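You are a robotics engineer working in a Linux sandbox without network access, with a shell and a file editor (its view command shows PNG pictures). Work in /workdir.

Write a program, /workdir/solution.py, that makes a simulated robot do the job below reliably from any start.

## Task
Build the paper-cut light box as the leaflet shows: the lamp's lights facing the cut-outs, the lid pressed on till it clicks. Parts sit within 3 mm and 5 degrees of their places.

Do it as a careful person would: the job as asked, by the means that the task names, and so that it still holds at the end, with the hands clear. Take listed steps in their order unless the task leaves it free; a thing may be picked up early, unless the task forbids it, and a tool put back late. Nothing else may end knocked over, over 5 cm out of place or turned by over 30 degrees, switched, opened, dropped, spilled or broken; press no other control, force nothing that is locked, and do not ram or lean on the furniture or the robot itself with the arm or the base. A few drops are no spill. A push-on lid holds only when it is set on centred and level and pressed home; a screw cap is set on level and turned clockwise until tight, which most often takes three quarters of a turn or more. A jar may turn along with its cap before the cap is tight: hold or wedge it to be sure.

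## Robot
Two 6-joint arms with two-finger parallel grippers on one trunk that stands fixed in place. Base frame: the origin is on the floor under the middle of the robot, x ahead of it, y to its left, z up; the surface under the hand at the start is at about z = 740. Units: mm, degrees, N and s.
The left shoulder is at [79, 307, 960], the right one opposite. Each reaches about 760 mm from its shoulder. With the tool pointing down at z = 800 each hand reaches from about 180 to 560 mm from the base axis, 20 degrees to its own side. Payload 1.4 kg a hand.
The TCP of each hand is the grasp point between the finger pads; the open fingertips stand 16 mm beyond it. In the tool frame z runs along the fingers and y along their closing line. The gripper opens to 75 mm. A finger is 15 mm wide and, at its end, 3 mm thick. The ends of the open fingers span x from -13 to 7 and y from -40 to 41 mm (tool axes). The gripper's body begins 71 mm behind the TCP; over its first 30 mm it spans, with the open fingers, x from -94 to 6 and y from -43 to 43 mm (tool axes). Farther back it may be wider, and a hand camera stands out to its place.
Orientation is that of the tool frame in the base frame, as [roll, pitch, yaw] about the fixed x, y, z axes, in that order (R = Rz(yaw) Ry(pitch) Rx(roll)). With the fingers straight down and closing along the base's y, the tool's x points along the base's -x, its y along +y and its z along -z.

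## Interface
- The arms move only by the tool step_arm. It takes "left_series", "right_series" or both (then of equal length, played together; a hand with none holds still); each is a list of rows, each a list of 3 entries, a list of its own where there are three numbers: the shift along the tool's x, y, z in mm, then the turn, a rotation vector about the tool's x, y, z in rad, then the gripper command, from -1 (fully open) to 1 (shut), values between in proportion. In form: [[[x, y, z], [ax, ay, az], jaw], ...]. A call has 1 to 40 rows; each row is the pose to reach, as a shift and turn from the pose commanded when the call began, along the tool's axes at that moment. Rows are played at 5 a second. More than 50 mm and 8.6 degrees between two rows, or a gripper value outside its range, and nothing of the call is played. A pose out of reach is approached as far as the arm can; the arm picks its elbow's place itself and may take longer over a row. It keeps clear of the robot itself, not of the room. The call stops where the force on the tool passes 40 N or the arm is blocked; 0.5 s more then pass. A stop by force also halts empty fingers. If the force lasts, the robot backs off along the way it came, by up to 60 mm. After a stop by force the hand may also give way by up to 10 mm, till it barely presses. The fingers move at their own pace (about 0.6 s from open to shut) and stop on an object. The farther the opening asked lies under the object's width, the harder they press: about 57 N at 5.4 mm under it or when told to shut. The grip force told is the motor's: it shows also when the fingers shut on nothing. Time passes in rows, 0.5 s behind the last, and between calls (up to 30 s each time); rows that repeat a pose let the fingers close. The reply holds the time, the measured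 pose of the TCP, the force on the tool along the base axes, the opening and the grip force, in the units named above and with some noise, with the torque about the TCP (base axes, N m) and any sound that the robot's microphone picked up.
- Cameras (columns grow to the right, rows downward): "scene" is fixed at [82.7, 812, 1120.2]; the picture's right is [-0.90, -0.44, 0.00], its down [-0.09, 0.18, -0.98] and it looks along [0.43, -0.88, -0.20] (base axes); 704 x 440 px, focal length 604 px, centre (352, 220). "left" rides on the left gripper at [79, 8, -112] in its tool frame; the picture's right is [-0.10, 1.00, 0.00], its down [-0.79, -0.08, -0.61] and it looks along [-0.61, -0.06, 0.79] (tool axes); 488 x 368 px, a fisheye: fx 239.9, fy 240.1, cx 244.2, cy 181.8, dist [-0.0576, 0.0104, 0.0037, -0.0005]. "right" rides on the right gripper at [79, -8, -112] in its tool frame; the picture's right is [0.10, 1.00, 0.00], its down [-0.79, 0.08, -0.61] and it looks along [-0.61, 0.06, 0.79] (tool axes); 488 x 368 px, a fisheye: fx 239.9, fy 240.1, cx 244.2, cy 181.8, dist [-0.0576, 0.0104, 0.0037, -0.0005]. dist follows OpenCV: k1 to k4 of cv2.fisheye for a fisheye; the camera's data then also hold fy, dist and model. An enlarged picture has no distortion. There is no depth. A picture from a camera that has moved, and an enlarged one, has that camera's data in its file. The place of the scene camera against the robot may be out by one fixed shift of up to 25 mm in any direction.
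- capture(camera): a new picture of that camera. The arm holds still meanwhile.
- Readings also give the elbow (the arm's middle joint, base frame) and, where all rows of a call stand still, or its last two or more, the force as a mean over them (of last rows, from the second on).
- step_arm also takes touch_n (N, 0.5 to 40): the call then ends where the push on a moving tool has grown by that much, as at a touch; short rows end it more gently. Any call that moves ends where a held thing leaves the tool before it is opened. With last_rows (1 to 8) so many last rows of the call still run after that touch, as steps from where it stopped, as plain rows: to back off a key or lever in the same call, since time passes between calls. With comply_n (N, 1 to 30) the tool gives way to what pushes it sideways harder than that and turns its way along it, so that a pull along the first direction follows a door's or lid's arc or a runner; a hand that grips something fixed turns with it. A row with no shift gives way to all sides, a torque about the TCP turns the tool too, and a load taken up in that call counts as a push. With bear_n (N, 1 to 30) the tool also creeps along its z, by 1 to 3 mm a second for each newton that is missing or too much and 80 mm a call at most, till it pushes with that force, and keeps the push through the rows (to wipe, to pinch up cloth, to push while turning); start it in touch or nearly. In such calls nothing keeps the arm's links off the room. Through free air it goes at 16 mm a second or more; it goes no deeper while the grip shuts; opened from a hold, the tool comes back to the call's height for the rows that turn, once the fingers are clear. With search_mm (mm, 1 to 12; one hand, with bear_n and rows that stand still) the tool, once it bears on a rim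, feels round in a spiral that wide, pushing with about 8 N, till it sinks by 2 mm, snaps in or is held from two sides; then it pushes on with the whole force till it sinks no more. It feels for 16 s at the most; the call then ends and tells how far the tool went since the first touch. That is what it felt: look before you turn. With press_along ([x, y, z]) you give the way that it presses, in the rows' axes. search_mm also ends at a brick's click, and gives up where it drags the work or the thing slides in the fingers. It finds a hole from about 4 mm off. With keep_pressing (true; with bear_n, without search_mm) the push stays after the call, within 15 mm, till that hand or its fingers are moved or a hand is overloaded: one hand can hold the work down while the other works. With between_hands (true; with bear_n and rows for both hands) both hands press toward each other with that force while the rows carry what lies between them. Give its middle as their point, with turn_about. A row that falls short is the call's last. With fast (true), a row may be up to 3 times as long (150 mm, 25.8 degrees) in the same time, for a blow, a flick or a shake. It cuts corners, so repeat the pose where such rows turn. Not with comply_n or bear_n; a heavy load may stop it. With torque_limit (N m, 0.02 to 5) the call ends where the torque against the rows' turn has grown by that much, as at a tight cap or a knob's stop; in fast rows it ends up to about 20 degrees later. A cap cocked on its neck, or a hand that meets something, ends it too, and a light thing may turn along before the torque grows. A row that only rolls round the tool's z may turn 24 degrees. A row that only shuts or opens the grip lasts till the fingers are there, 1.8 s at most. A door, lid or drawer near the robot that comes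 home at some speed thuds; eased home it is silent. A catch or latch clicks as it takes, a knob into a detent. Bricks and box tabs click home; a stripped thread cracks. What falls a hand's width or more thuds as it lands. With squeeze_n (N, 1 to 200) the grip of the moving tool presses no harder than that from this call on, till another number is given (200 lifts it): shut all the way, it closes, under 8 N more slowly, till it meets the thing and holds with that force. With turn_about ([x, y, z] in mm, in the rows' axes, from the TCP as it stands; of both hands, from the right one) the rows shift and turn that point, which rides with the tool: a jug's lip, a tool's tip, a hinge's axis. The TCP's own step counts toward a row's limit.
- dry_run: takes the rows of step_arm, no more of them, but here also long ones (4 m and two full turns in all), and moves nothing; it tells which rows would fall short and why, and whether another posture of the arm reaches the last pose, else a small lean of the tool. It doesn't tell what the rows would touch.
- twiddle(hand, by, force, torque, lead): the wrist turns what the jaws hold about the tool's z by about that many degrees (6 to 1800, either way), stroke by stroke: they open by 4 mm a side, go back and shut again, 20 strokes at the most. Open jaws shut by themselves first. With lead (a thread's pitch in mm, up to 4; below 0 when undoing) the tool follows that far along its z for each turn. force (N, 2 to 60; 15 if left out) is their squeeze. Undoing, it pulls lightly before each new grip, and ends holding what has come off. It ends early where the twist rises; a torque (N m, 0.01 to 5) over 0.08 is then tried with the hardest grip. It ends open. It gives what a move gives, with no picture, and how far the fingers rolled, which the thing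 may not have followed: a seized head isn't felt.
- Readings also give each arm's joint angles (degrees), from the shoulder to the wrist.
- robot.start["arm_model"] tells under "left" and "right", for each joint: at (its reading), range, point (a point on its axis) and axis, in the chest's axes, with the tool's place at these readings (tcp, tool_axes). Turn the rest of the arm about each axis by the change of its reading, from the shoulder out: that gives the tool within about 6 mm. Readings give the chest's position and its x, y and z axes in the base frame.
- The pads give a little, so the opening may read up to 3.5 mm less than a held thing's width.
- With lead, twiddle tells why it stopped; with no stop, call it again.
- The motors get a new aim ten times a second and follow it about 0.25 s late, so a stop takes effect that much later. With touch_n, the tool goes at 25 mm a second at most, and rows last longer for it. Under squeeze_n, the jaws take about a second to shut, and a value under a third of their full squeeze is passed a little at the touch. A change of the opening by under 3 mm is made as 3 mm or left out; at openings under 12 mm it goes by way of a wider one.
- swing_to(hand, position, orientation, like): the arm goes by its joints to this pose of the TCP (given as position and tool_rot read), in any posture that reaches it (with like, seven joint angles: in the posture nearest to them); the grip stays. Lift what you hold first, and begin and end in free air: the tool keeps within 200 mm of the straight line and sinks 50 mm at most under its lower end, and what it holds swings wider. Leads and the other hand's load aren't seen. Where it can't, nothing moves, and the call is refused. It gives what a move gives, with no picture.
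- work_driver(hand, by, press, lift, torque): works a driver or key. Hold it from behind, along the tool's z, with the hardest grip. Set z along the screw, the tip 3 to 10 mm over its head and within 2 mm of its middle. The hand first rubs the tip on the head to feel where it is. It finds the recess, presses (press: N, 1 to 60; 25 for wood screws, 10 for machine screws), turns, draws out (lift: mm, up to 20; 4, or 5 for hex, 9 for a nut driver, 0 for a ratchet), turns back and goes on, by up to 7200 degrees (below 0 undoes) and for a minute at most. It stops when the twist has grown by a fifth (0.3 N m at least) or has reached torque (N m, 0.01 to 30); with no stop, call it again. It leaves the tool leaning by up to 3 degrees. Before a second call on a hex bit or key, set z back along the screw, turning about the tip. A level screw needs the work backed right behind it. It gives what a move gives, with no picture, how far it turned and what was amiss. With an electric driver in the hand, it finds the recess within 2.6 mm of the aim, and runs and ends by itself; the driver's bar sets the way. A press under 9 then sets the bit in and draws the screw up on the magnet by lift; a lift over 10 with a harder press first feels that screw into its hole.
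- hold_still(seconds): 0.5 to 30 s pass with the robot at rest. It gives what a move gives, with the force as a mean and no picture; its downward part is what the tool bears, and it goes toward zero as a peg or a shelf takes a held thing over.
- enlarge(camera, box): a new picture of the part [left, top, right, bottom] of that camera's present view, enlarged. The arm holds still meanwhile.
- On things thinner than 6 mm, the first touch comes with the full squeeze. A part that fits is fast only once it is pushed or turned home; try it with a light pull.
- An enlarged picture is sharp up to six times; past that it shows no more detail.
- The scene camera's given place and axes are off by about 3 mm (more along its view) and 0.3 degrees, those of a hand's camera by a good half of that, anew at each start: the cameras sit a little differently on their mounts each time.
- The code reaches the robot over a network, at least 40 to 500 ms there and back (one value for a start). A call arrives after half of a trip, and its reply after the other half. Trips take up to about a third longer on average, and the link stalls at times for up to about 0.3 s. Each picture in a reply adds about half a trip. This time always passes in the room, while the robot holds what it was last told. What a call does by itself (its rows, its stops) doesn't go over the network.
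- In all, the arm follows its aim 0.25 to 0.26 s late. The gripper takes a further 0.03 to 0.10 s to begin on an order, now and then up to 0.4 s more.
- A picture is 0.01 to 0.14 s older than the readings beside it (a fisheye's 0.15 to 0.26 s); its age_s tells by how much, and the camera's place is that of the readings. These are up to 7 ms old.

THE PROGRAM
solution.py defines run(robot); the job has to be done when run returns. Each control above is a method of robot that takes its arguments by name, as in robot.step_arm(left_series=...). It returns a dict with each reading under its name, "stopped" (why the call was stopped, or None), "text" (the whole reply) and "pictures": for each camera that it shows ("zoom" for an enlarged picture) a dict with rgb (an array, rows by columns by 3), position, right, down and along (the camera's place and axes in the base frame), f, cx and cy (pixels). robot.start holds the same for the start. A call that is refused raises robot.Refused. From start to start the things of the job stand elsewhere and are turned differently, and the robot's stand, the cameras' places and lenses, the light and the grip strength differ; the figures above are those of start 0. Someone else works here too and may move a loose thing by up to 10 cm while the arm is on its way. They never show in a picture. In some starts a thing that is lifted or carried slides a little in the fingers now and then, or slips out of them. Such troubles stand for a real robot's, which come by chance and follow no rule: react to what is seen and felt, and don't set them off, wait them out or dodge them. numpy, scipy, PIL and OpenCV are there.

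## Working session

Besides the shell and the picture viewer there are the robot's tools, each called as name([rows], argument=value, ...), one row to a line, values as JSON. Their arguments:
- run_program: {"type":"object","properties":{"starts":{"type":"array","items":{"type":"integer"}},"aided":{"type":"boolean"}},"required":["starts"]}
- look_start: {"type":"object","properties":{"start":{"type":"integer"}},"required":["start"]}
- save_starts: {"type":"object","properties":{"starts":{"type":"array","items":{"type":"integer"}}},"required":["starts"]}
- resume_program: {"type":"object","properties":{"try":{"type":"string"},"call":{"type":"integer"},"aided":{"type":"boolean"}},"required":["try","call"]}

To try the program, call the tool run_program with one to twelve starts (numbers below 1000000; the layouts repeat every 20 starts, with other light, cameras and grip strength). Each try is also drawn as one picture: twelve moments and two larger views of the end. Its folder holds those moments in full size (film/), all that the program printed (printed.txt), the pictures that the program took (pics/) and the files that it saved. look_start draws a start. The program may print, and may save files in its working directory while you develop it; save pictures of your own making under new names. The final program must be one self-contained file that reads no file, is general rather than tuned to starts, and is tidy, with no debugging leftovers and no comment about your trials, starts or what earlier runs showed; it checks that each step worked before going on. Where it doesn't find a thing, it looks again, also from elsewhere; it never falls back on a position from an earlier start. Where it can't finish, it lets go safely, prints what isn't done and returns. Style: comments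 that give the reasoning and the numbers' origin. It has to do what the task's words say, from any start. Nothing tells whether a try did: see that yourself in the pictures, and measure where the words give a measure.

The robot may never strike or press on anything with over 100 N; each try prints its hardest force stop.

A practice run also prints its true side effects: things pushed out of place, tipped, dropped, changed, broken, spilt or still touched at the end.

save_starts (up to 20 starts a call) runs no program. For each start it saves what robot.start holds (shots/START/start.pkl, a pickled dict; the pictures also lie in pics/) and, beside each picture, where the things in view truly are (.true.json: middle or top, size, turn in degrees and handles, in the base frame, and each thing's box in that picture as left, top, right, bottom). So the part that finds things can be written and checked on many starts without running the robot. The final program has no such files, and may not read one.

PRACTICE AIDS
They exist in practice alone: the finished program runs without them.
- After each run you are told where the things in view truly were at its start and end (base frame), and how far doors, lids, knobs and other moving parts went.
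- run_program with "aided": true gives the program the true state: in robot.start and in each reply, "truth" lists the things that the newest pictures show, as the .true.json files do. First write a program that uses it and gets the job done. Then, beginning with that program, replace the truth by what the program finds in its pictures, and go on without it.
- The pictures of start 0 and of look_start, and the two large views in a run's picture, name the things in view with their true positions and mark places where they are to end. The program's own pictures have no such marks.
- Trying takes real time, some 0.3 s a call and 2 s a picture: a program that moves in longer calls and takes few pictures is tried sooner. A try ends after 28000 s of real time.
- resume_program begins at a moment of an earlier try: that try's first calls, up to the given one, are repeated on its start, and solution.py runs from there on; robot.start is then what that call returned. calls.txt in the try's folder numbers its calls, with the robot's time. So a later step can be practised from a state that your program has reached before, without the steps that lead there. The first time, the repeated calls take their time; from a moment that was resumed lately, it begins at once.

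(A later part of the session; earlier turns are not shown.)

run_program(starts=[0,3,12,15,29,46])

```text
start 0: the program ran to its end; ended at 1107 s after 604 calls; force stops 0; side effects: none; picture: runs/016_start0/film.png
truly, at the start (base frame, mm): snowman cut-out middle [490.0, -300.0, 798.0], turned -90.0 degrees; fir tree cut-out middle [380.0, 150.0, 798.0], turned -90.0 degrees; village cut-out middle [380.0, -300.0, 798.0], turned -90.0 degrees; mountain cut-out middle [570.0, 150.0, 798.0], turned -90.0 degrees; night sky cut-out middle [475.0, 150.0, 798.0], turned -90.0 degrees; battery lamp panel middle [585.0, -300.0, 797.0], turned -90.0 degrees; light box lid middle [384.0, -117.0, 767.0], turned 53.0 degrees; light box board middle [470.0, -75.0, 753.0], turned -90.0 degrees; light box frame middle [530.0, -75.0, 806.0], turned -90.0 degrees
truly, at the end (base frame, mm): snowman cut-out middle [483.0, -89.0, 806.0], turned -95.0 degrees; fir tree cut-out middle [496.0, -90.0, 806.0], turned -95.0 degrees; village cut-out middle [509.0, -91.0, 806.0], turned -95.0 degrees; mountain cut-out middle [522.0, -92.0, 806.0], turned -95.0 degrees; light box lid middle [518.0, -92.0, 877.0], turned 85.0 degrees
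at [-86.2 -44.2   0.    0.    0.  -37.3] th -5.6 cam top tcp [ 8.6  4.6 71.2] n [43.5  7.5] w 60.2
    settle 1.0->0.7 in 1 
   [75 c535] r brd 0.84 frm 0.82 [ 55.6 -15.5  -3.8] anc [473] part 0.75/148 at [-86.3 -44.2   0.    0.    0.  -37.3] th -6.3 cam top tcp [-0.1  0.3 50.1] n [43.2  8.5] w 60.2
    settle 1.3->0.4 in 2 
   [76 c539] r brd 0.91 frm 0.84 [ 55.6 -15.5  -3.8] anc [380] part 0.71/149 at [-86.2 -44.2   0.    0.    0.  -37.3] th -6.3 cam top tcp [ 1.8 -0.9 36.1] n [43.1  7.3] w 60.2
    settle 0.5->0.5 in 0 
  grip right 0 -> 22.7 c540
   [77 c548] lr brd 0.80 frm 0.75 [ 55.5 -14.9  -3.7] anc [667, 272] part 0.73/504 seat [  3.6   5.2 137.4  -0.4   0.3   0.5] th -6.0 cam top tcp [ 2.2 -1.8 34.7] n [43.3  6.8] w 22.7
    settle 2.3->0.7 in 2 
   [78 c555] lr brd 0.80 frm 0.78 [ 55.6 -15.1  -3.8] anc [530, 299] part 0.75/501 seat [  1.5   0.1 120.2   0.5  -0.2   0.2] th -6.0 cam top tcp [ 2.3 -1.8 34.6] n [43.4  6.8] w 22.7
  FAIL dip
  dip [  0.1  -0.2 116.2   0.2   0.2   0.3] c558
   [79 c565] lr brd 0.81 frm 0.76 [ 55.5 -14.5  -3.8] anc [568, 357] part 0.76/522 seat [ -0.7  -0.8 135.4   0.5  -0.2   0.2] th -6.3 cam top tcp [ 3.1 -1.3 35.2] n [43.5  6.6] w 22.7
    settle 1.1->0.9 in 3 
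   [80 c573] lr brd 0.79 frm 0.80 [ 55.6 -13.8  -3.8] anc [442, 292] part 0.76/513 seat [  2.2   0.9 119.4  -0.3  -0.4  -0.1] th -5.7 cam top tcp [ 2.3 -1.8 34.7] n [43.5  6.5] w 22.7
    settle 1.7->0.9 in 7 
   [81 c584] lr brd 0.76 frm 0.77 [ 55.4 -14.1  -3.8] anc [440, 327] part 0.77/511 seat [  0.6   1.4 120.7   0.6  -1.1  -0.1] th -6.0 cam top tcp [ 2.1 -1.7 34.7] n [43.5  7. ] w 22.7
  dip [ -1.    0.3 112.3  -0.   -0.3  -0.1] c585
   [82 c587] lr brd 0.80 frm 0.78 [ 56.  -14.2  -3.9] anc [217, 205] part 0.83/240 seat [  0.3   0.1 112.8  -0.3  -0.3  -0.1] th -5.5 cam top tcp [ 1.6 -2.  34.4] n [43.6  6.6] w 22.7
  press 3 [-3.49, -2.28, 3.18] [ 0.1  0.2 -0.   0.  -0.2  0. ]
  press 6 [2.4, 2.41, 8.74] [ 0.1  0.2  0.1 -0.1 -0.4  0. ]
  press 9 [4.3, 3.83, 13.25] [ 0.1  0.2  0.6 -0.4 -0.3  0. ]
  press 12 [0.07, 0.14, 13.82] [ 0.2  0.2  0.6 -0.5 -0.4 -0. ]
  press 15 [-2.0, -1.11, 15.48] [ 0.1  0.3  0.6 -0.4 -0.5 -0.1]
   TEXT 593 heard: snap
  press 18 [1.75, 1.42, 19.47] [ 0.2  0.4  0.8 -0.5 -0.6 -0.1]
  press 0 [-1.12, -0.04, 0.81] [-0.1 -0.5 -0.3  0.1  0.7  0. ]
  grip right 54.0 -> 53.8 c595
   [83 c600] lr brd 0.76 frm 0.73 [ 55.5 -14.2  -3.7] anc [561, 531] part 0.79/546 seat [ -0.9   0.9 111.2  -0.3  -0.4  -0.3]
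time 1278.8854684829712 calls 604

start 3: the program ran to its end; ended at 506 s after 240 calls; force stops 0; side effects: glow teal is still touched; picture: runs/016_start3/film.png
truly, at the start (base frame, mm): snowman cut-out middle [540.0, -150.0, 798.0], turned -90.0 degrees; fir tree cut-out middle [430.0, 300.0, 798.0], turned -90.0 degrees; village cut-out middle [430.0, -150.0, 798.0], turned -90.0 degrees; mountain cut-out middle [620.0, 300.0, 798.0], turned -90.0 degrees; night sky cut-out middle [525.0, 300.0, 798.0], turned -90.0 degrees; battery lamp panel middle [635.0, -150.0, 797.0], turned -90.0 degrees; light box lid middle [450.0, 84.0, 767.0], turned 75.0 degrees
truly, at the end (base frame, mm): snowman cut-out middle [422.0, -45.0, 806.0], turned -79.0 degrees; fir tree cut-out middle [435.0, -42.0, 806.0], turned -79.0 degrees; village cut-out middle [448.0, -40.0, 806.0], turned -79.0 degrees; mountain cut-out middle [427.0, 117.0, 869.0], turned -79.0 degrees; night sky cut-out middle [358.0, 216.0, 798.0], turned -79.0 degrees; battery lamp panel middle [557.0, -203.0, 797.0], turned -79.0 degrees; light box lid middle [329.0, -10.0, 767.0], turned 87.0 degrees; light box frame middle [457.0, -39.0, 806.0], turned -79.0 degrees; light box board middle [399.0, -5.0, 753.0], turned -79.0 degrees; light box leaflet middle [789.0, 31.0, 873.0], turned -89.0 degrees
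.77/92 at [100.2 224.9   0.    0.    0.3  -0. ] th 0.0 cam low tcp [  5.8  56.1 144.3] n [-0.4 18.7] w 38.2
    settle 1.5->0.9 in 2 
   [36 c220] l brd 0.87 frm 0.57 [60.1 -1.2 -0.8] anc [297] part 0.74/113 at [100.3 224.9   0.    0.    0.2  -0. ] th -0.6 cam low tcp [  0.1  59.  114.3] n [ 0.6 17.3] w 38.2
    settle 1.2->0.6 in 2 
    search frame 0.50
   [37 c224] l brd 0.85 frm 0.50 [60.1 -1.2 -0.8] anc [296] part 0.70/113 at [100.4 225.2   0.    0.    0.   -0.1] th -0.1 cam low tcp [ -0.2  60.9 103. ] n [ 0.2 17.5] w 38.2
    settle 0.5->0.5 in 0 
  grip left 0 -> 4.3 c225
    search frame 0.00
    search mountain 0.22
   [38 c228] l brd 0.41 frm 0.00 [60.1 -1.2 -0.8] anc [96] part 0.24/30 at [ 91.8 219.4  18.    6.4 -19.3   0.5] th -8.4 cam low tcp [ 3.6 80.3 87.8] n [-0.1 -0.5] w 3.5
  HAND [-110.  -22.  109.   -6.   -4.    4.] th 84.0 cam low tcp [ -0.  -35.9  92.7] True
    search frame 0.14
    mat frame False [60.1 -1.2 -0.   0.  -0.  -0.8]
   [39 c231] l brd 0.36 frm 0.14 [60.1 -1.2 -0.8] anc [148] part 0.53/26 at [-88.2 -14.8 121.6  -7.2  -8.6   5.7] th -6.7 cam low tcp [ 4.4 75.4 91.2] n [-0.3 -1.6] w 1.4
    search frame 0.27
    search mountain 0.37
   [40 c233] r brd 0.03 frm 0.42 [60.1 -1.2 -0.8] anc [28] part 0.38/74 at [-89.3 -17.5 120.8  -7.5  -7.9   7.1] th 81.4 cam low tcp [ -8.4 -34.  112.2] n [-1.2 -4.2] w 38.2
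    settle 2.7->0.5 in 2 
    search frame 0.07
    search mountain 0.38
   [41 c237] r brd 0.00 frm 0.07 [60.1 -1.2 -0.8] anc [10] part 0.44/78 at [-91.8  -8.3 119.6  -6.5  -7.5   4.4] th 83.7 cam low tcp [ -3.7 -58.1 105.7] n [ 4.  -3.5] w 38.2
    settle 0.9->0.9 in 0 
    search frame 0.24
    mat frame False [60.1 -1.2 -0.   0.  -0.  -0.8]
    search mountain 0.40
   [42 c239] r brd 0.03 frm 0.27 [60.1 -1.2 -0.8] anc [45] part 0.48/90 at [-94.3  12.2 109.9  -3.8  -9.1   2.5] th 84.6 cam low tcp [  5.8 -57.   95.5] n [-1.4 -0.4] w 38.2
  FAIL close_in
Traceback (most recent call last):
  File "solution.py", line 6, in run
    try: j.build()
         ~~~~~~~^^
  File "/workdir/lightbox.py", line 1527, in build
    self.fit_panel(part)
    ~~~~~~~~~~~~~~^^^^^^
  File "/workdir/lightbox.py", line 1476, in fit_panel
    direct = direct or self.hand_over(part)
                       ~~~~~~~~~~~~~~^^^^^^
  File "/workdir/lightbox.py", line 1373, in hand_over
    raise Trouble(f'the {taker.name} camera does not see the {part.name}')
lightbox.Trouble: the right camera does not see the mountain

time 521.3597252368927 calls 240

start 12: the program ran to its end; ended at 717 s after 370 calls; force stops 0; side effects: none; picture: runs/016_start12/film.png
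truly, at the start (base frame, mm): snowman cut-out middle [390.0, -250.0, 798.0], turned -90.0 degrees; fir tree cut-out middle [280.0, 200.0, 798.0], turned -90.0 degrees; village cut-out middle [280.0, -250.0, 798.0], turned -90.0 degrees; mountain cut-out middle [470.0, 200.0, 798.0], turned -90.0 degrees; night sky cut-out middle [375.0, 200.0, 798.0], turned -90.0 degrees; battery lamp panel middle [485.0, -250.0, 797.0], turned -90.0 degrees; light box lid middle [296.0, 29.0, 767.0], turned -76.0 degrees; light box frame middle [430.0, -25.0, 806.0], turned -90.0 degrees; light box board middle [370.0, -25.0, 753.0], turned -90.0 degrees; light box leaflet middle [637.0, 80.0, 873.0], turned -89.0 degrees
truly, at the end (base frame, mm): snowman cut-out middle [395.0, -26.0, 806.0], turned -90.0 degrees; fir tree cut-out middle [408.0, -25.0, 806.0], turned -90.0 degrees; light box lid middle [430.0, -25.0, 877.0], turned -90.0 degrees
tcp [  0.1 -42.5 104.2] n [-0.7 -0. ] w 14.3
   [55 c312] lr brd 0.74 frm 0.77 [59.4 -1.4 -0. ] anc [360, 628] part 0.80/135 seat [-0.6 -0.8 33.2 -0.2 -0.1  0.2] th 41.4 cam top tcp [ -0.2 -42.6 103. ] n [-0.5  0.2] w 14.3
  grip right 28.0 -> 28.2 c313
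   [56 c318] lr brd 0.80 frm 0.83 [59.9 -1.1  0. ] anc [1010, 1442] part 0.78/337 seat [ 0.6 -0.7  8.7  0.1 -0.1  0.3]
== lid t=578 c318 right 0.0
   [57 c322] r brd 0.80 frm 0.74 [59.7 -1.1  0. ] anc [315] part 0.80/152 at [-74.2  53.9   0.   -0.    0.   14.1] th 0.5 cam low tcp [ 0.6 -4.4 64.9] n [43.7 -1.2] w 60.2
    settle 3.0->0.5 in 1 
   [58 c325] r brd 0.81 frm 0.79 [59.5 -1.2  0. ] anc [303] part 0.80/151 at [-74.4  53.7   0.    0.    0.   14.2] th 0.2 cam low tcp [ 1.9 -1.4 51.1] n [43.9 -0.2] w 60.2
    settle 1.0->1.0 in 1 
   [59 c328] r brd 0.77 frm 0.79 [59.4 -1.2  0. ] anc [292] part 0.79/149 at [-74.5  53.9   0.    0.    0.   14.2] th 0.1 cam low tcp [ 2.1 -1.8 35.8] n [43.   0.1] w 60.2
    settle 0.8->0.8 in 0 
  grip right 0 -> 23.1 c329
   [60 c337] lr brd 0.82 frm 0.78 [60.2 -1.1 -0. ] anc [509, 447] part 0.73/508 seat [ -2.6   5.6 130.4   1.2   1.1   0.1] th 0.5 cam low tcp [ 2.8 -1.2 35.1] n [43.1 -0.2] w 23.1
    settle 1.3->0.9 in 1 
   [61 c343] lr brd 0.83 frm 0.74 [60.2 -1.2  0. ] anc [459, 340] part 0.76/509 seat [  1.9  -0.6 120.7   0.2  -1.   -0.2] th 0.3 cam low tcp [ 3.8 -1.2 35.2] n [43.1 -0.6] w 23.1
    settle 1.6->0.6 in 1 
   [62 c348] lr brd 0.82 frm 0.72 [60.3 -0.8  0.1] anc [438, 357] part 0.76/510 seat [  0.9   1.2 119.7   0.8  -0.6   0. ] th 0.3 cam low tcp [ 3.8 -1.2 35.2] n [43.1 -0.9] w 23.1
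  dip [  0.1   0.7 111.2   0.1   0.    0.1] c351
   [63 c353] lr brd 0.82 frm 0.76 [60.4 -1.5  0.1] anc [220, 178] part 0.74/249 seat [ -0.1   0.3 112.1  -0.1  -0.2   0.2] th 0.6 cam low tcp [ 3.8 -1.3 35.3] n [42.9 -0.8] w 23.1
  press 3 [-1.92, -1.83, 2.89] [ 0.   0.1  0.1 -0.2 -0.2  0. ]
  press 6 [-3.13, -2.63, 6.27] [ 0.1  0.2  0.2 -0.2 -0.3 -0. ]
  press 9 [0.2, -0.22, 10.23] [-0.   0.3  0.2 -0.2 -0.4  0. ]
  press 12 [2.44, 2.37, 15.01] [-0.   0.3  0.3 -0.3 -0.5  0. ]
  press 15 [-0.19, -0.25, 16.04] [ 0.   0.4  0.3 -0.3 -0.5 -0. ]
   TEXT 359 heard: snap
  press 18 [-1.55, -1.95, 18.17] [ 0.   0.6  0.3 -0.3 -0.6 -0. ]
  press 0 [-3.28, -3.69, -1.18] [ 0.  -0.4 -0.2  0.1  0.5  0.1]
  grip right 54.0 -> 54.1 c361
   [64 c366] lr brd 0.83 frm 0.74 [60.  -1.3  0.1] anc [533, 546] part 0.81/551 seat [ -0.    0.  110.2  -0.1  -0.5  -0.1]
time 686.1855239868164 calls 370

start 15: the program ran to its end; ended at 152 s after 46 calls; force stops 0; side effects: glow white is still touched; picture: runs/016_start15/film.png
truly, at the start (base frame, mm): snowman cut-out middle [540.0, -300.0, 798.0], turned -90.0 degrees; fir tree cut-out middle [430.0, 150.0, 798.0], turned -90.0 degrees; village cut-out middle [430.0, -300.0, 798.0], turned -90.0 degrees; mountain cut-out middle [620.0, 150.0, 798.0], turned -90.0 degrees; night sky cut-out middle [525.0, 150.0, 798.0], turned -90.0 degrees; battery lamp panel middle [635.0, -300.0, 797.0], turned -90.0 degrees; light box lid middle [410.0, -50.0, 767.0], turned -103.0 degrees
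truly, at the end (base frame, mm): snowman cut-out middle [542.0, -82.0, 937.0], turned -93.0 degrees; fir tree cut-out middle [428.0, 328.0, 798.0], turned -89.0 degrees; village cut-out middle [438.0, -146.0, 798.0], turned -90.0 degrees; mountain cut-out middle [619.0, 300.0, 798.0], turned -90.0 degrees; night sky cut-out middle [523.0, 331.0, 798.0], turned -89.0 degrees; battery lamp panel middle [644.0, -55.0, 797.0], turned -82.0 degrees; light box lid middle [414.0, 27.0, 767.0], turned -102.0 degrees; light box board middle [524.0, -4.0, 753.0], turned -89.0 degrees; light box frame middle [578.0, 92.0, 806.0], turned -89.0 degrees; light box leaflet middle [826.0, -156.0, 873.0], turned -94.0 degrees
', array([  5., 225.]))]
== snowman t=46 c8 right th 40.0 cam top tcp [ 0.  -0.3 98.3] (6, np.True_)
   [2 c11] r brd 0.45 frm 0.74 [60.4 -0.6  0.1] anc [424] part 0.71/112 at [  20.3 -225.3    0.     0.    -0.2   -0.1] th 40.4 cam top tcp [  3.    0.3 130.3] n [-4.1  4.4] w 38.1
    settle 1.3->0.6 in 1 
   [3 c14] r brd 0.76 frm 0.65 [60.2 -0.5  0.1] anc [419] part 0.73/113 at [  20.5 -225.3    0.     0.    -0.4   -0. ] th 39.8 cam top tcp [  0.9   0.3 113.8] n [-3.8  4.3] w 38.1
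    settle 2.3->1.0 in 1 
   [4 c17] r brd 0.72 frm 0.71 [60.1 -0.3  0. ] anc [403] part 0.68/113 at [  20.7 -225.     0.     0.    -0.5   -0.1] th 40.2 cam top tcp [ 0.9 -0.4 95.8] n [-4.   5.3] w 38.1
    settle 1.0->1.0 in 0 
  grip right 0 -> 1.4 c18
  no route right
   TEXT 22 heard: thud
    search frame 0.17
    mat frame False [59.3 -0.3 -0.   0.  -0.   0.2]
    search snowman 0.45
   [5 c28] lr brd 0.21 frm 0.19 [57.6 -0.7  0.7] anc [170, 304] part 0.53/309 seat [ 12.2 -34.6 131.3 -11.8  -2.6   1.7] th 50.8 cam top tcp [  0.6 -10.4  96.8] n [-0.1 -0.3] w 1.0
    search frame 0.23
    mat frame False [57.3 -1.4  0.   0.  -0.   0.5]
   [6 c34] lr brd 0.34 frm 0.23 [56.3 -1.5 -0.1] anc [164, 348] part 0.55/307 seat [-17.2   7.5 134.6   2.9   3.   -4. ] th 48.5 cam top tcp [  0.9 -10.4 101.2] n [-0.9 -0.6] w 1.0
    search frame 0.21
    mat frame False [56.7 -1.8  0.   0.  -0.  -0.3]
    search snowman 0.38
   [7 c40] lr brd 0.23 frm 0.21 [58.7 -1.5 -0.9] anc [245, 299] part 0.46/361 seat [ -3.7   4.2 138.2   3.7  -2.    4.2] th 39.5 cam top tcp [ -0.1 -14.4 111.3] n [ 1.1 -0.6] w 1.0
    search frame 0.22
    mat frame False [57.8 -2.6  0.   0.  -0.  -0.6]
    search snowman 0.47
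   [8 c46] lr brd 0.23 frm 0.27 [59.5 -4.9  0.2] anc [260, 348] part 0.50/412 seat [  1.4   1.8 137.2  -3.5  -2.4  -3.7] th 42.3 cam top tcp [  0.2 -23.5 119.2] n [ 1.9 -1.6] w 1.0
Traceback (most recent call last):
  File "solution.py", line 6, in run
    try: j.build()
         ~~~~~~~^^
  File "/workdir/lightbox.py", line 1527, in build
    self.fit_panel(part)
    ~~~~~~~~~~~~~~^^^^^^
  File "/workdir/lightbox.py", line 1477, in fit_panel
    self.insert(part)
    ~~~~~~~~~~~^^^^^^
  File "/workdir/lightbox.py", line 1461, in insert
    self.bring_over(part)
    ~~~~~~~~~~~~~~~^^^^^^
  File "/workdir/lightbox.py", line 1411, in bring_over
    raise Trouble(f'the {part.name} is not seen over the frame')
lightbox.Trouble: the snowman is not seen over the frame

time 197.28148651123047 calls 46

start 29: the program ran to its end; ended at 808 s after 329 calls; force stops 0; side effects: none; picture: runs/016_start29/film.png
truly, at the start (base frame, mm): snowman cut-out middle [390.0, -200.0, 798.0], turned -90.0 degrees; fir tree cut-out middle [280.0, 250.0, 798.0], turned -90.0 degrees; village cut-out middle [280.0, -200.0, 798.0], turned -90.0 degrees; mountain cut-out middle [470.0, 250.0, 798.0], turned -90.0 degrees; night sky cut-out middle [375.0, 250.0, 798.0], turned -90.0 degrees; battery lamp panel middle [485.0, -200.0, 797.0], turned -90.0 degrees; light box lid middle [290.0, 25.0, 767.0], turned -90.0 degrees; light box frame middle [430.0, 25.0, 806.0], turned -90.0 degrees; light box board middle [370.0, 25.0, 753.0], turned -90.0 degrees; light box leaflet middle [681.0, -65.0, 873.0], turned -87.0 degrees
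truly, at the end (base frame, mm): snowman cut-out middle [395.0, 24.0, 806.0], turned -90.0 degrees; fir tree cut-out middle [408.0, 24.0, 806.0], turned -90.0 degrees; village cut-out middle [421.0, 24.0, 806.0], turned -90.0 degrees; mountain cut-out middle [434.0, 25.0, 806.0], turned -90.0 degrees; light box lid middle [430.0, 24.0, 877.0], turned -90.0 degrees
7 seat [  1.3   0.7 112.    0.2  -0.6  -0.1] th 67.9 cam low tcp [-1.2 -2.3 95.5] n [-0.2 -0.6] w 13.9
  dip [  0.5  -0.7 103.3  -0.2   0.2  -0.1] c270
   [52 c273] lr brd 0.90 frm 0.74 [60.  -2.6  0.3] anc [212, 229] part 0.84/142 seat [ 1.4  1.  76.3  0.2 -0.2  0. ] th 68.0 cam low tcp [-1.2 -2.5 95.5] n [-0.2 -0.5] w 13.9
   [53 c276] lr brd 0.89 frm 0.78 [59.9 -2.7  0.5] anc [217, 45] part 0.87/69 seat [ 0.5  1.1 38.3  0.3 -0.1  0.2] th 68.7 cam low tcp [-1.2 -2.3 96.5] n [-0.1 -0.4] w 13.9
  grip right 28.0 -> 28.2 c277
   [54 c282] lr brd 0.88 frm 0.80 [60.2 -2.1  0.3] anc [782, 397] part 0.92/158 seat [ 0.7  1.2  8.5  0.2 -0.1  0.1]
== lid t=592 c282 left 5.0
   [55 c285] l brd 0.82 frm 0.80 [60.  -2.1  0.4] anc [406] part 0.76/149 at [-80.1  -0.5   0.   -0.    0.   -0.1] th 3.2 cam top tcp [ 1.1  5.7 68.9] n [49.2  3.3] w 59.8
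    settle 1.5->0.4 in 1 
   [56 c288] l brd 0.79 frm 0.85 [59.8 -2.   0.4] anc [367] part 0.75/149 at [-80.   -0.6   0.   -0.    0.   -0.2] th 2.7 cam top tcp [ 0.2  0.9 51. ] n [49.4  4.3] w 59.8
    settle 0.8->0.8 in 0 
   [57 c290] l brd 0.80 frm 0.80 [59.7 -2.   0.4] anc [331] part 0.72/147 at [-80.2  -0.7   0.   -0.    0.   -0.1] th 2.1 cam top tcp [ 0.2  0.5 35.2] n [49.5  3.8] w 59.8
    settle 0.9->0.9 in 0 
  grip left 0 -> 22.9 c291
   [58 c301] lr brd 0.83 frm 0.80 [60.1 -1.2  0.3] anc [425, 508] part 0.78/521 seat [ -3.1  -1.3 129.    0.7   1.1   0.2] th 1.6 cam top tcp [ 0.2  1.1 34.7] n [49.4  3.7] w 22.9
    settle 4.2->1.0 in 4 
   [59 c310] lr brd 0.81 frm 0.73 [60.2 -1.1  0.4] anc [374, 419] part 0.78/514 seat [  0.9   0.1 119.5  -0.7  -0.1  -0. ] th 1.7 cam top tcp [ 1.1  1.  34.6] n [49.5  3. ] w 22.9
  dip [  0.8   0.5 112.   -0.1   0.4  -0.1] c311
   [60 c313] lr brd 0.82 frm 0.82 [60.5 -1.5  0.3] anc [240, 209] part 0.79/243 seat [  0.9   0.9 111.7  -0.1   0.2  -0.2] th 1.6 cam top tcp [ 1.3  1.1 34.7] n [49.4  2.7] w 22.9
  press 3 [-0.31, -0.26, 3.44] [ 0.1  0.1  0.   0.  -0.2  0. ]
  press 6 [2.8, -3.69, 10.24] [ 0.1  0.1  0.2 -0.1 -0.2 -0. ]
  press 9 [0.95, -1.17, 11.55] [ 0.1  0.2  0.2  0.  -0.2 -0. ]
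  press 12 [1.87, -2.09, 15.83] [ 0.1  0.2  0.3 -0.  -0.2 -0. ]
   TEXT 318 heard: snap
  press 15 [1.59, -2.23, 18.12] [ 0.2  0.3  0.4 -0.1 -0.3 -0. ]
  press 0 [-1.05, 0.58, -0.04] [-0.  -0.2 -0.1 -0.3  0.3  0.1]
  grip left 54.0 -> 53.9 c320
   [61 c325] lr brd 0.85 frm 0.78 [60.  -0.7  0.2] anc [580, 498] part 0.85/545 seat [  0.   -0.3 110.4   0.2  -0.7  -0.1]
time 710.5350408554077 calls 329

start 46: the program ran to its end; ended at 396 s after 175 calls; force stops 0; side effects: glow teal is still touched; picture: runs/016_start46/film.png
truly, at the start (base frame, mm): snowman cut-out middle [540.0, -200.0, 798.0], turned -90.0 degrees; fir tree cut-out middle [430.0, 250.0, 798.0], turned -90.0 degrees; village cut-out middle [430.0, -200.0, 798.0], turned -90.0 degrees; mountain cut-out middle [620.0, 250.0, 798.0], turned -90.0 degrees; night sky cut-out middle [525.0, 250.0, 798.0], turned -90.0 degrees; battery lamp panel middle [635.0, -200.0, 797.0], turned -90.0 degrees; light box lid middle [440.0, 25.0, 767.0], turned -90.0 degrees
truly, at the end (base frame, mm): snowman cut-out middle [524.0, 30.0, 806.0], turned -86.0 degrees; fir tree cut-out middle [537.0, 30.0, 806.0], turned -86.0 degrees; village cut-out middle [550.0, 31.0, 806.0], turned -86.0 degrees; mountain cut-out middle [584.0, 258.0, 799.0], turned -87.0 degrees; night sky cut-out middle [492.0, 253.0, 798.0], turned -87.0 degrees; battery lamp panel middle [627.0, -190.0, 797.0], turned -87.0 degrees; light box lid middle [420.0, 24.0, 767.0], turned -87.0 degrees; light box frame middle [559.0, 32.0, 806.0], turned -86.0 degrees; light box board middle [500.0, 29.0, 753.0], turned -87.0 degrees; light box leaflet middle [825.0, 11.0, 873.0], turned -94.0 degrees
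3->0.6 in 3 
   [26 c148] lr brd 0.75 frm 0.75 [60.2  1.1  0.3] anc [304, 756] part 0.76/353 seat [  2.3  -0.6 120.2  -0.7  -1.4   0. ] th -72.9 cam low tcp [  0.  -26.4  89.7] n [-0.1  0. ] w 1.0
  dip [  0.7  -0.  103.1  -0.3  -0.1   0.1] c151
   [27 c154] lr brd 0.67 frm 0.66 [60.9  1.9  0.1] anc [131, 403] part 0.77/114 seat [ 1.1 -0.3 75.9 -0.5 -0.8 -0.9] th -73.2 cam low tcp [  0.2 -27.3  90.8] n [-0.2  0.4] w 1.0
   [28 c157] lr brd 0.65 frm 0.63 [61.   2.1  0.4] anc [3, 401] part 0.75/60 seat [ 1.2 -0.7 47.5 -0.6 -0.6 -0.9] th -73.0 cam low tcp [ -0.  -27.9  90.7] n [-0.1  0.4] w 1.0
  grip left 15.0 -> 15.0 c158
   [29 c163] lr brd 0.67 frm 0.74 [60.2  0.9  0.9] anc [247, 1024] part 0.74/144 seat [0.5 0.  8.  0.2 0.  0. ]
== mountain t=378 c163 left th -36.0 cam low tcp [ 0.  29.4 98.9] (18, np.False_)
   [30 c166] l brd 0.80 frm 0.67 [60.3  0.8  0.9] anc [397] part 0.78/127 at [100.3 225.1   0.   -0.    0.2   0. ] th -37.1 cam low tcp [ -0.5  31.1 134.6] n [ 9.7 14.2] w 38.0
    settle 0.7->0.7 in 0 
   [31 c168] l brd 0.84 frm 0.66 [60.4  0.8  0.9] anc [354] part 0.76/128 at [100.4 225.4  -0.   -0.    0.    0. ] th -37.4 cam low tcp [  0.5  29.6 112.5] n [10.5 14.5] w 38.0
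    settle 1.2->0.7 in 1 
   [32 c171] l brd 0.82 frm 0.63 [60.5  0.7  0.9] anc [334] part 0.75/122 at [100.5 225.7  -0.   -0.    0.    0.1] th -39.1 cam low tcp [ 0.  29.5 98.3] n [10.1 14.3] w 38.0
    settle 0.9->0.9 in 0 
  grip left 0 -> 3.5 c172
    search frame 0.30
    mat frame False [60.5  0.7 -0.   0.  -0.   0.9]
    search mountain 0.23
   [33 c175] l brd 0.13 frm 0.30 [60.5  0.7  0.9] anc [67] part 0.35/99 at [ 80.4 250.5  13.4 -12.5 -12.6   3.7] th -25.6 cam low tcp [-1.5 -2.9 88.8] n [0.1 0.1] w 2.5
Traceback (most recent call last):
  File "solution.py", line 6, in run
    try: j.build()
         ~~~~~~~^^
  File "/workdir/lightbox.py", line 1527, in build
    self.fit_panel(part)
    ~~~~~~~~~~~~~~^^^^^^
  File "/workdir/lightbox.py", line 1476, in fit_panel
    direct = direct or self.hand_over(part)
                       ~~~~~~~~~~~~~~^^^^^^
  File "/workdir/lightbox.py", line 1369, in hand_over
    place, grip, direct = self.plan_hand_over(part)
                          ~~~~~~~~~~~~~~~~~~~^^^^^^
  File "/workdir/dev.py", line 46, in f
    r=g(*a,**k)
  File "/workdir/lightbox.py", line 1275, in plan_hand_over
    raise Trouble(f'the {part.name} cannot be handed over')
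lightbox.Trouble: the mountain cannot be handed over

time 400.99138259887695 calls 175
```

```bash
cd /workdir && head -16 runs/016_start15/printed.txt | cut -c1-250; cut -c1-200 runs/016_start0/printed.txt | grep -v "settle" | cut -c1-140
```

```text
   [1 c8] lr brd 0.74 frm 0.69 [60.6 -0.7  0.2] anc [477, 600]
    mat lid True [-109.7   24.     0.     0.    -0.   -12.4]
board [514.02 -69.29 744.85  -0.03  -0.12   1.21] [('snowman', array([  20., -225.])), ('fir tree', array([-90., 225.])), ('village', array([ -90., -225.])), ('mountain', array([100., 225.])), ('night sky', array([  5., 225.]))]
== snowman t=46 c8 right th 40.0 cam top tcp [ 0.  -0.3 98.3] (6, np.True_)
   [2 c11] r brd 0.45 frm 0.74 [60.4 -0.6  0.1] anc [424] part 0.71/112 at [  20.3 -225.3    0.     0.    -0.2   -0.1] th 40.4 cam top tcp [  3.    0.3 130.3] n [-4.1  4.4] w 38.1
    settle 1.3->0.6 in 1 
   [3 c14] r brd 0.76 frm 0.65 [60.2 -0.5  0.1] anc [419] part 0.73/113 at [  20.5 -225.3    0.     0.    -0.4   -0. ] th 39.8 cam top tcp [  0.9   0.3 113.8] n [-3.8  4.3] w 38.1
    settle 2.3->1.0 in 1 
   [4 c17] r brd 0.72 frm 0.71 [60.1 -0.3  0. ] anc [403] part 0.68/113 at [  20.7 -225.     0.     0.    -0.5   -0.1] th 40.2 cam top tcp [ 0.9 -0.4 95.8] n [-4.   5.3] w 38.1
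    settle 1.0->1.0 in 0 
  grip right 0 -> 1.4 c18
  no route right
   TEXT 22 heard: thud
    search frame 0.17
    mat frame False [59.3 -0.3 -0.   0.  -0.   0.2]
    search snowman 0.45
   [1 c8] lr brd 0.77 frm 0.70 [60.3 -1.2 -0.1] anc [563, 578]
    mat lid True [-86.  -43.6   0.    0.   -0.  -37.3]
board [471.04 -81.98 745.97  -0.    -0.03  -2.09] [('snowman', array([  20., -225.])), ('fir tree', array([-90., 225.])), ('village', array(
== snowman t=45 c8 right th 40.0 cam top tcp [  0.  -10.3 103.3] (0, np.True_)
   [2 c11] r brd 0.44 frm 0.75 [60.4 -1.  -0.1] anc [489] part 0.81/114 at [  19.9 -225.1    0.     0.     0.2    0. ] th 39.5 cam top tcp [
   [3 c13] r brd 0.71 frm 0.72 [60.5 -0.9 -0.1] anc [456] part 0.78/120 at [  19.9 -225.1    0.     0.     0.1    0. ] th 40.3 cam top tcp [
   [4 c16] r brd 0.73 frm 0.80 [60.5 -0.7 -0.1] anc [453] part 0.75/125 at [  19.9 -225.2    0.     0.     0.2   -0. ] th 40.7 cam top tcp [
  grip right 0 -> 1.1 c17
   [5 c26] lr brd 0.77 frm 0.84 [60.1 -1.7  0. ] anc [744, 803] part 0.71/330 seat [  3.1  -2.9 132.9  -0.6  -0.   -0.1] th 40.8 cam top tcp
   [6 c33] lr brd 0.72 frm 0.85 [59.8 -2.   0. ] anc [697, 848] part 0.72/325 seat [  3.2   1.3 121.    0.3  -2.    0.1] th 41.0 cam top tcp
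  dip [ -0.8   1.1 101.7  -0.1   0.4   0.1] c34
   [7 c37] lr brd 0.79 frm 0.80 [59.9 -2.2 -0.1] anc [322, 508] part 0.71/132 seat [-0.6  0.7 74.2 -0.1  0.7 -0.1] th 41.0 cam top tcp [ -0.
   [8 c40] lr brd 0.76 frm 0.76 [59.8 -2.1 -0.1] anc [305, 504] part 0.68/93 seat [-0.2  0.2 33.8 -0.4  0.   0.2] th 41.3 cam top tcp [ -0.3
  grip right 15.0 -> 15.1 c41
   [9 c46] lr brd 0.70 frm 0.82 [60.  -1.9 -0.1] anc [674, 958] part 0.76/213 seat [ 0.5 -0.   7.2 -0.  -0.1 -0.2]
== fir tree t=120 c46 right th 60.0 cam low tcp [ 0.  -3.9 94. ] (0, np.True_)
    search frame 0.00
   [10 c50] r brd 0.78 frm 0.00 [60.  -1.9 -0.1] anc [206] part 0.74/71 at [-90.4 225.2   0.   -0.   -0.1   0.2] th 59.1 cam low tcp [  6.5 
    search frame 0.00
   [11 c52] r brd 0.80 frm 0.00 [60.  -1.9 -0.1] anc [191] part 0.80/71 at [-90.6 225.3  -0.   -0.    0.    0.3] th 59.7 cam low tcp [ -1.2 
    search frame 0.00
   [12 c54] r brd 0.75 frm 0.00 [60.  -1.9 -0.1] anc [187] part 0.78/83 at [-90.7 226.1  -0.   -0.    0.    0.4] th 59.7 cam low tcp [ 0.1 -
  grip right 0 -> 1.1 c56
   [13 c65] lr brd 0.77 frm 0.83 [60.2 -1.1 -0. ] anc [725, 516] part 0.78/357 seat [  2.5  -5.9 127.2  -0.    0.    0.3] th 60.2 cam low tc
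   [14 c72] lr brd 0.77 frm 0.81 [60.3 -1.1 -0. ] anc [709, 480] part 0.80/359 seat [  3.3   1.3 121.1   0.4  -1.5  -0.5] th 60.1 cam low tc
  dip [ -0.2   0.6 103.3  -0.    0.5  -0.5] c75
   [15 c78] lr brd 0.78 frm 0.77 [60.7 -2.6  0.1] anc [337, 331] part 0.70/124 seat [-0.1  0.5 75.9 -0.1 -0.2  0.4] th 60.4 cam low tcp [ 0.
   [16 c81] lr brd 0.78 frm 0.74 [60.5 -2.6  0. ] anc [334, 176] part 0.63/63 seat [ 0.3  2.  42.3 -0.  -0.6 -0. ] th 60.7 cam low tcp [ 0.3
  grip right 15.0 -> 15.1 c82
   [17 c87] lr brd 0.77 frm 0.77 [60.8 -1.9 -0.2] anc [791, 494] part 0.82/170 seat [ 0.  -0.1  7.8  0.5  0.4  0.3]
== village t=202 c87 right th 40.0 cam top tcp [  0.  -10.3 103.3] (0, np.True_)
   [18 c90] r brd 0.64 frm 0.72 [60.6 -1.8 -0.2] anc [452] part 0.72/115 at [ -89.9 -225.     0.     0.     0.5   -0. ] th 40.0 cam top tcp 
   [19 c92] r brd 0.62 frm 0.67 [60.4 -1.6 -0.2] anc [423] part 0.75/120 at [ -89.9 -224.9    0.    -0.     0.4    0. ] th 39.7 cam top tcp 
   [20 c94] r brd 0.64 frm 0.64 [60.2 -1.5 -0.2] anc [407] part 0.76/125 at [ -90.  -224.8   -0.    -0.     0.4    0.1] th 40.1 cam top tcp 
  grip right 0 -> 1.1 c95
   [21 c104] lr brd 0.78 frm 0.79 [60.1 -1.6 -0.1] anc [767, 903] part 0.81/317 seat [  1.   -1.4 137.3  -0.5  -0.5   0. ] th 40.5 cam top t
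   [22 c111] lr brd 0.79 frm 0.79 [60.1 -1.8 -0.1] anc [742, 930] part 0.82/321 seat [  3.2   0.9 121.9   0.3  -2.    0.1] th 40.6 cam top t
  dip [ -0.2   0.3 102.   -0.    0.3   0. ] c112
   [23 c115] lr brd 0.79 frm 0.76 [59.9 -1.7 -0.2] anc [373, 564] part 0.76/118 seat [-0.1  0.3 75.4  0.1  0.2  0. ] th 40.4 cam top tcp [ -
   [24 c118] lr brd 0.82 frm 0.71 [59.8 -1.8 -0.2] anc [369, 564] part 0.71/94 seat [ 0.7  0.5 35.  -0.5 -0.1 -0.1] th 40.9 cam top tcp [ -0
  grip right 15.0 -> 15.1 c119
   [25 c124] lr brd 0.75 frm 0.82 [60.1 -1.2 -0.1] anc [974, 1116] part 0.77/249 seat [0.3 0.2 6.2 0.1 0.2 0. ]
== mountain t=267 c124 left th -72.0 cam low tcp [ -0.  -24.8  90.9] (0, np.True_)
   [26 c127] l brd 0.83 frm 0.78 [60.3 -1.3 -0.1] anc [235] part 0.81/51 at [100.2 225.2   0.    0.    0.2   0. ] th -71.5 cam low tcp [ -2.
   [27 c132] l brd 0.85 frm 0.71 [60.5 -1.4 -0.2] anc [247] part 0.71/76 at [100.4 225.7   0.   -0.    0.2   0. ] th -73.0 cam low tcp [  1.
   [28 c135] l brd 0.85 frm 0.81 [60.6 -1.4 -0.2] anc [253] part 0.74/86 at [100.7 226.    0.   -0.    0.1  -0. ] th -70.9 cam low tcp [ -0.
  grip left 0 -> 1.1 c136
    search mountain 0.50
   [29 c147] lr brd 0.83 frm 0.78 [59.9  1.4 -0.3] anc [280, 757] part 0.62/325 seat [ -1.9  -0.6 127.6   0.1   0.4  -0.8] th -70.3 cam low 
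   [30 c160] lr brd 0.84 frm 0.79 [60.   1.3 -0.3] anc [278, 748] part 0.64/320 seat [  2.9  -0.6 124.2  -0.6  -1.8   0.2] th -70.2 cam low 
   [31 c167] lr brd 0.83 frm 0.78 [60.   1.3 -0.3] anc [275, 742] part 0.63/317 seat [  2.4  -0.8 120.   -0.5  -1.5   0.1] th -70.1 cam low 
  dip [ 1.4 -0.1 96.4  0.2 -0.  -0.1] c170
   [32 c173] lr brd 0.74 frm 0.71 [59.9  2.1 -0.3] anc [194, 408] part 0.56/103 seat [ 0.7 -2.2 75.1  0.9 -0.9 -0.8] th -71.4 cam low tcp [ 
   [33 c176] lr brd 0.69 frm 0.72 [59.6  2.4 -0.3] anc [27, 406] part 0.55/42 seat [ 0.3 -1.2 39.   0.1  0.  -0.1] th -71.4 cam low tcp [  2
  grip left 15.0 -> 15.1 c177
   [34 c182] lr brd 0.76 frm 0.79 [59.6 -0.9  0.1] anc [204, 964] part 0.62/80 seat [-0.1  0.   8.9  0.2 -0.  -0. ]
== night sky t=378 c182 left th -72.0 cam low tcp [ 0.  35.2 90.9] (0, np.True_)
   [35 c185] l brd 0.74 frm 0.94 [59.7 -0.9  0. ] anc [251] part 0.85/65 at [  5.  224.7  -0.    0.   -0.1  -0.2] th -72.0 cam low tcp [  1.
   [36 c187] l brd 0.71 frm 0.88 [59.7 -1.   0. ] anc [275] part 0.81/82 at [  5.  224.4  -0.    0.   -0.3  -0.3] th -72.0 cam low tcp [ -0.
   [37 c189] l brd 0.70 frm 0.85 [59.7 -1.1  0. ] anc [270] part 0.75/90 at [  5.  224.1  -0.    0.   -0.3  -0.3] th -72.0 cam low tcp [ 0.6
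  grip left 0 -> 1.1 c190
   [38 c199] lr brd 0.87 frm 0.77 [60.1  1.7 -0. ] anc [376, 635] part 0.62/373 seat [ -3.3   0.3 131.8  -0.    0.8  -1.3] th -71.6 cam low 
   [39 c212] lr brd 0.81 frm 0.75 [59.8  1.9 -0. ] anc [398, 619] part 0.65/373 seat [  1.8  -1.9 120.6  -1.   -1.4   0.1] th -71.4 cam low 
  FAIL dip
  dip [  0.9  -0.8 104.1  -0.5  -0.3   0.2] c215
   [40 c221] lr brd 0.68 frm 0.78 [59.7 -0.7  0.2] anc [373, 880] part 0.64/430 seat [  1.   -0.6 135.4  -0.5  -0.2   0.1] th -71.4 cam low 
   [41 c227] lr brd 0.66 frm 0.77 [59.7 -1.   0.2] anc [417, 888] part 0.64/421 seat [  2.8  -0.5 122.4  -0.4  -2.3   0.1] th -71.5 cam low 
  dip [  0.2  -0.7 102.6  -0.   -0.8  -0.1] c230
   [42 c233] lr brd 0.57 frm 0.71 [59.5 -0.6  0.3] anc [162, 503] part 0.59/122 seat [ 0.4 -2.9 78.4 -0.5 -0.3 -0.5] th -71.5 cam low tcp [ 
   [43 c236] lr brd 0.55 frm 0.73 [59.3 -0.5  0.6] anc [65, 511] part 0.56/63 seat [ 1.1 -1.5 44.1  0.3 -0.3 -0.4] th -71.9 cam low tcp [ 0.
  grip left 15.0 -> 15.1 c237
   [44 c242] lr brd 0.59 frm 0.79 [59.4 -1.2  0.5] anc [203, 1076] part 0.64/97 seat [-0.4  0.1  9.2 -0.2 -0.1  0. ]
== lamp t=485 c242 right th 64.0 cam low tcp [ 0.  45.6 91. ] (12, np.True_)
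    search lamp 0.43
   [45 c245] r brd 0.87 frm 0.74 [59.5 -1.1  0.5] anc [154] part 0.84/79 at [ 115.2 -226.3    0.     0.1    0.    -0.1] th 64.5 cam low tcp 
    search frame 0.00
   [46 c248] r brd 0.88 frm 0.00 [59.5 -1.1  0.5] anc [106] part 0.79/65 at [ 115.2 -226.1    0.     0.1    0.    -0.1] th 64.4 cam low tcp 
    search frame 0.00
   [47 c251] r brd 0.83 frm 0.00 [59.5 -1.1  0.5] anc [135] part 0.86/83 at [ 115.3 -225.7    0.     0.1    0.2   -0.1] th 63.1 cam low tcp 
  grip right 0 -> 14.6 c252
    search lamp 0.42
   [48 c263] lr brd 0.84 frm 0.82 [59.5 -0.6  0.3] anc [886, 54] part 0.62/351 seat [  5.6   1.  131.6   0.5  -1.6  -1.2] th 61.9 cam low tc
   [49 c276] lr brd 0.82 frm 0.74 [58.8 -1.2  0.3] anc [759, 69] part 0.59/319 seat [ -2.4  -4.8 123.3  -0.4  -1.9   1.5] th 62.7 cam low tc
    search lamp 0.47
   [50 c288] lr brd 0.80 frm 0.76 [59.3 -0.8  0.3] anc [803, 83] part 0.50/303 seat [  0.8   4.1 129.9  -0.6  -1.8   0. ] th 63.8 cam low tc
    search lamp 0.44
   [51 c300] lr brd 0.90 frm 0.75 [59.8 -0.7  0.3] anc [790, 89] part 0.55/309 seat [  3.2   7.4 128.2  -1.    0.8  -0.1] th 65.1 cam low tc
    search lamp 0.49
   [52 c312] lr brd 0.87 frm 0.74 [59.6 -1.3  0.2] anc [786, 89] part 0.67/313 seat [  0.3   5.9 131.6  -0.4   1.    2.1] th 65.5 cam low tc
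   [53 c324] lr brd 0.75 frm 0.71 [59.1 -1.1  0.7] anc [793, 110] part 0.69/327 seat [  7.4  -2.6 129.8  -0.7   1.8  -0.4] th 67.4 cam low t
   [54 c336] lr brd 0.63 frm 0.72 [59.3 -0.7  1.1] anc [786, 94] part 0.66/314 seat [  7.   -2.4 129.9  -0.7   0.   -0.2] th 68.5 cam low tc
  FAIL line_up
   [55 c342] lr brd 0.84 frm 0.75 [59.8 -0.8  0.8] anc [837, 96] part 0.65/311 seat [  7.5  -7.3 129.4  -0.5   0.9   0.1] th 68.3 cam low tc
   [56 c355] lr brd 0.89 frm 0.76 [60.2 -0.7  0.7] anc [835, 94] part 0.67/299 seat [  7.2  -3.  129.6  -1.2  -1.    0.3] th 70.1 cam low tc
   [57 c367] lr brd 0.92 frm 0.75 [60.6 -0.6  0.6] anc [845, 56] part 0.73/305 seat [  9.   -0.5 126.4  -0.1   1.4   0.9] th 70.8 cam low tc
   [58 c379] lr brd 0.92 frm 0.77 [60.4 -0.5  0.6] anc [805, 70] part 0.77/301 seat [  6.9   0.9 126.    0.1   0.4   0.4] th 71.2 cam low tc
   [59 c391] lr brd 0.92 frm 0.79 [60.5 -0.4  0.7] anc [813, 71] part 0.75/302 seat [  5.4   1.6 126.    0.1   1.2   0.5] th 71.4 cam low tc
   [60 c403] lr brd 0.88 frm 0.81 [60.5 -0.6  0.5] anc [789, 65] part 0.80/307 seat [ -4.9   0.3 117.4  -0.7   3.1   0.7] th 71.6 cam low tc
   [61 c415] lr brd 0.80 frm 0.82 [60.4 -0.8  0.5] anc [790, 60] part 0.77/315 seat [ -7.7   0.2 118.1  -0.8   3.8   0.6] th 71.6 cam low tc
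  FAIL line_up
    search frame 0.35
    mat frame False [59.6 -1.   0.   0.  -0.   0.9]
   [62 c422] lr brd 0.44 frm 0.50 [57.5 -6.2  2.1] anc [518, 63] part 0.74/322 seat [-22.2   0.2 116.8   0.6   8.4   0.2] th 71.3 cam low tc
    search frame 0.41
    mat frame False [58.5 -8.6 -0.   0.  -0.   1.1]
   [63 c435] lr brd 0.49 frm 0.48 [ 58.5 -10.1  -0. ] anc [536, 30] part 0.70/210 seat [ -6.2   1.4 104.1   0.8   1.3   0.8] th 73.4 cam low
    search frame 0.35
    mat frame False [ 57.9 -11.8  -0.    0.   -0.   -1. ]
   [64 c447] lr brd 0.49 frm 0.50 [ 59.7 -12.5  -1.8] anc [517, 29] part 0.61/284 seat [ -5.5   1.2 108.4   0.3  -1.6  -0.1] th 73.4 cam low
   [65 c459] lr brd 0.65 frm 0.58 [ 59.7 -13.6  -2.6] anc [590, 34] part 0.74/297 seat [  1.    0.8 126.5  -4.4  -7.    0.8] th 73.2 cam low
    search lamp 0.49
   [66 c471] lr brd 0.82 frm 0.82 [ 57.2 -15.   -3.3] anc [657, 50] part 0.77/303 seat [  1.7  -0.3 111.3   0.2  -2.5  -0.1] th 71.9 cam low
   [67 c483] lr brd 0.84 frm 0.82 [ 56.4 -15.1  -3.6] anc [667, 54] part 0.76/335 seat [ -0.8   0.8 121.8   0.9  -2.5   0.2] th 71.2 cam low
   [68 c495] lr brd 0.87 frm 0.82 [ 56.1 -14.8  -3.7] anc [665, 62] part 0.71/335 seat [ -1.6  -0.7 118.8   0.7  -2.5   0.2] th 71.1 cam low
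  FAIL line_up
   [69 c501] lr brd 0.81 frm 0.81 [ 55.8 -15.2  -3.5] anc [811, 49] part 0.75/300 seat [ -5.   -1.6 134.    0.6  -1.5   0.3] th 72.3 cam low
   [70 c508] lr brd 0.78 frm 0.80 [ 55.4 -15.2  -3.5] anc [733, 59] part 0.76/292 seat [ -0.2   0.9 119.8   0.1  -0.5  -0.1] th 72.3 cam low
  dip [ -3.7  -0.4 113.6  -0.1   0.6  -0.2] c511
   [71 c518] lr brd 0.77 frm 0.79 [ 55.4 -15.   -3.5] anc [713, 59] part 0.76/278 seat [  1.3   0.3 112.7   0.2  -1.    0.3] th 72.2 cam low
  dip [  0.2  -1.  101.3  -0.1   0.    0.2] c520
   [72 c523] lr brd 0.83 frm 0.72 [ 55.9 -16.1  -3.6] anc [401, 33] part 0.71/94 seat [ 0.7  0.1 73.5  0.3 -1.5 -0.3] th 71.7 cam low tcp [ 
  grip right 28.0 -> 28.3 c524
   [73 c529] lr brd 0.83 frm 0.75 [ 55.8 -15.5  -3.7] anc [1043, 350] part 0.84/170 seat [ 0.4  0.7  8.9  0.4 -0.2  0.1]
== lid t=1127 c529 right 10.0
   [74 c532] r brd 0.73 frm 0.84 [ 55.7 -15.5  -3.7] anc [630] part 0.68/149 at [-86.2 -44.2   0.    0.    0.  -37.3] th -5.6 cam top tcp [ 
   [75 c535] r brd 0.84 frm 0.82 [ 55.6 -15.5  -3.8] anc [473] part 0.75/148 at [-86.3 -44.2   0.    0.    0.  -37.3] th -6.3 cam top tcp [-
   [76 c539] r brd 0.91 frm 0.84 [ 55.6 -15.5  -3.8] anc [380] part 0.71/149 at [-86.2 -44.2   0.    0.    0.  -37.3] th -6.3 cam top tcp [ 
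  grip right 0 -> 22.7 c540
   [77 c548] lr brd 0.80 frm 0.75 [ 55.5 -14.9  -3.7] anc [667, 272] part 0.73/504 seat [  3.6   5.2 137.4  -0.4   0.3   0.5] th -6.0 cam to
   [78 c555] lr brd 0.80 frm 0.78 [ 55.6 -15.1  -3.8] anc [530, 299] part 0.75/501 seat [  1.5   0.1 120.2   0.5  -0.2   0.2] th -6.0 cam to
  FAIL dip
  dip [  0.1  -0.2 116.2   0.2   0.2   0.3] c558
   [79 c565] lr brd 0.81 frm 0.76 [ 55.5 -14.5  -3.8] anc [568, 357] part 0.76/522 seat [ -0.7  -0.8 135.4   0.5  -0.2   0.2] th -6.3 cam to
   [80 c573] lr brd 0.79 frm 0.80 [ 55.6 -13.8  -3.8] anc [442, 292] part 0.76/513 seat [  2.2   0.9 119.4  -0.3  -0.4  -0.1] th -5.7 cam to
   [81 c584] lr brd 0.76 frm 0.77 [ 55.4 -14.1  -3.8] anc [440, 327] part 0.77/511 seat [  0.6   1.4 120.7   0.6  -1.1  -0.1] th -6.0 cam to
  dip [ -1.    0.3 112.3  -0.   -0.3  -0.1] c585
   [82 c587] lr brd 0.80 frm 0.78 [ 56.  -14.2  -3.9] anc [217, 205] part 0.83/240 seat [  0.3   0.1 112.8  -0.3  -0.3  -0.1] th -5.5 cam to
  press 3 [-3.49, -2.28, 3.18] [ 0.1  0.2 -0.   0.  -0.2  0. ]
  press 6 [2.4, 2.41, 8.74] [ 0.1  0.2  0.1 -0.1 -0.4  0. ]
  press 9 [4.3, 3.83, 13.25] [ 0.1  0.2  0.6 -0.4 -0.3  0. ]
  press 12 [0.07, 0.14, 13.82] [ 0.2  0.2  0.6 -0.5 -0.4 -0. ]
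  press 15 [-2.0, -1.11, 15.48] [ 0.1  0.3  0.6 -0.4 -0.5 -0.1]
   TEXT 593 heard: snap
  press 18 [1.75, 1.42, 19.47] [ 0.2  0.4  0.8 -0.5 -0.6 -0.1]
  press 0 [-1.12, -0.04, 0.81] [-0.1 -0.5 -0.3  0.1  0.7  0. ]
  grip right 54.0 -> 53.8 c595
   [83 c600] lr brd 0.76 frm 0.73 [ 55.5 -14.2  -3.7] anc [561, 531] part 0.79/546 seat [ -0.9   0.9 111.2  -0.3  -0.4  -0.3]
time 1278.8854684829712 calls 604
```

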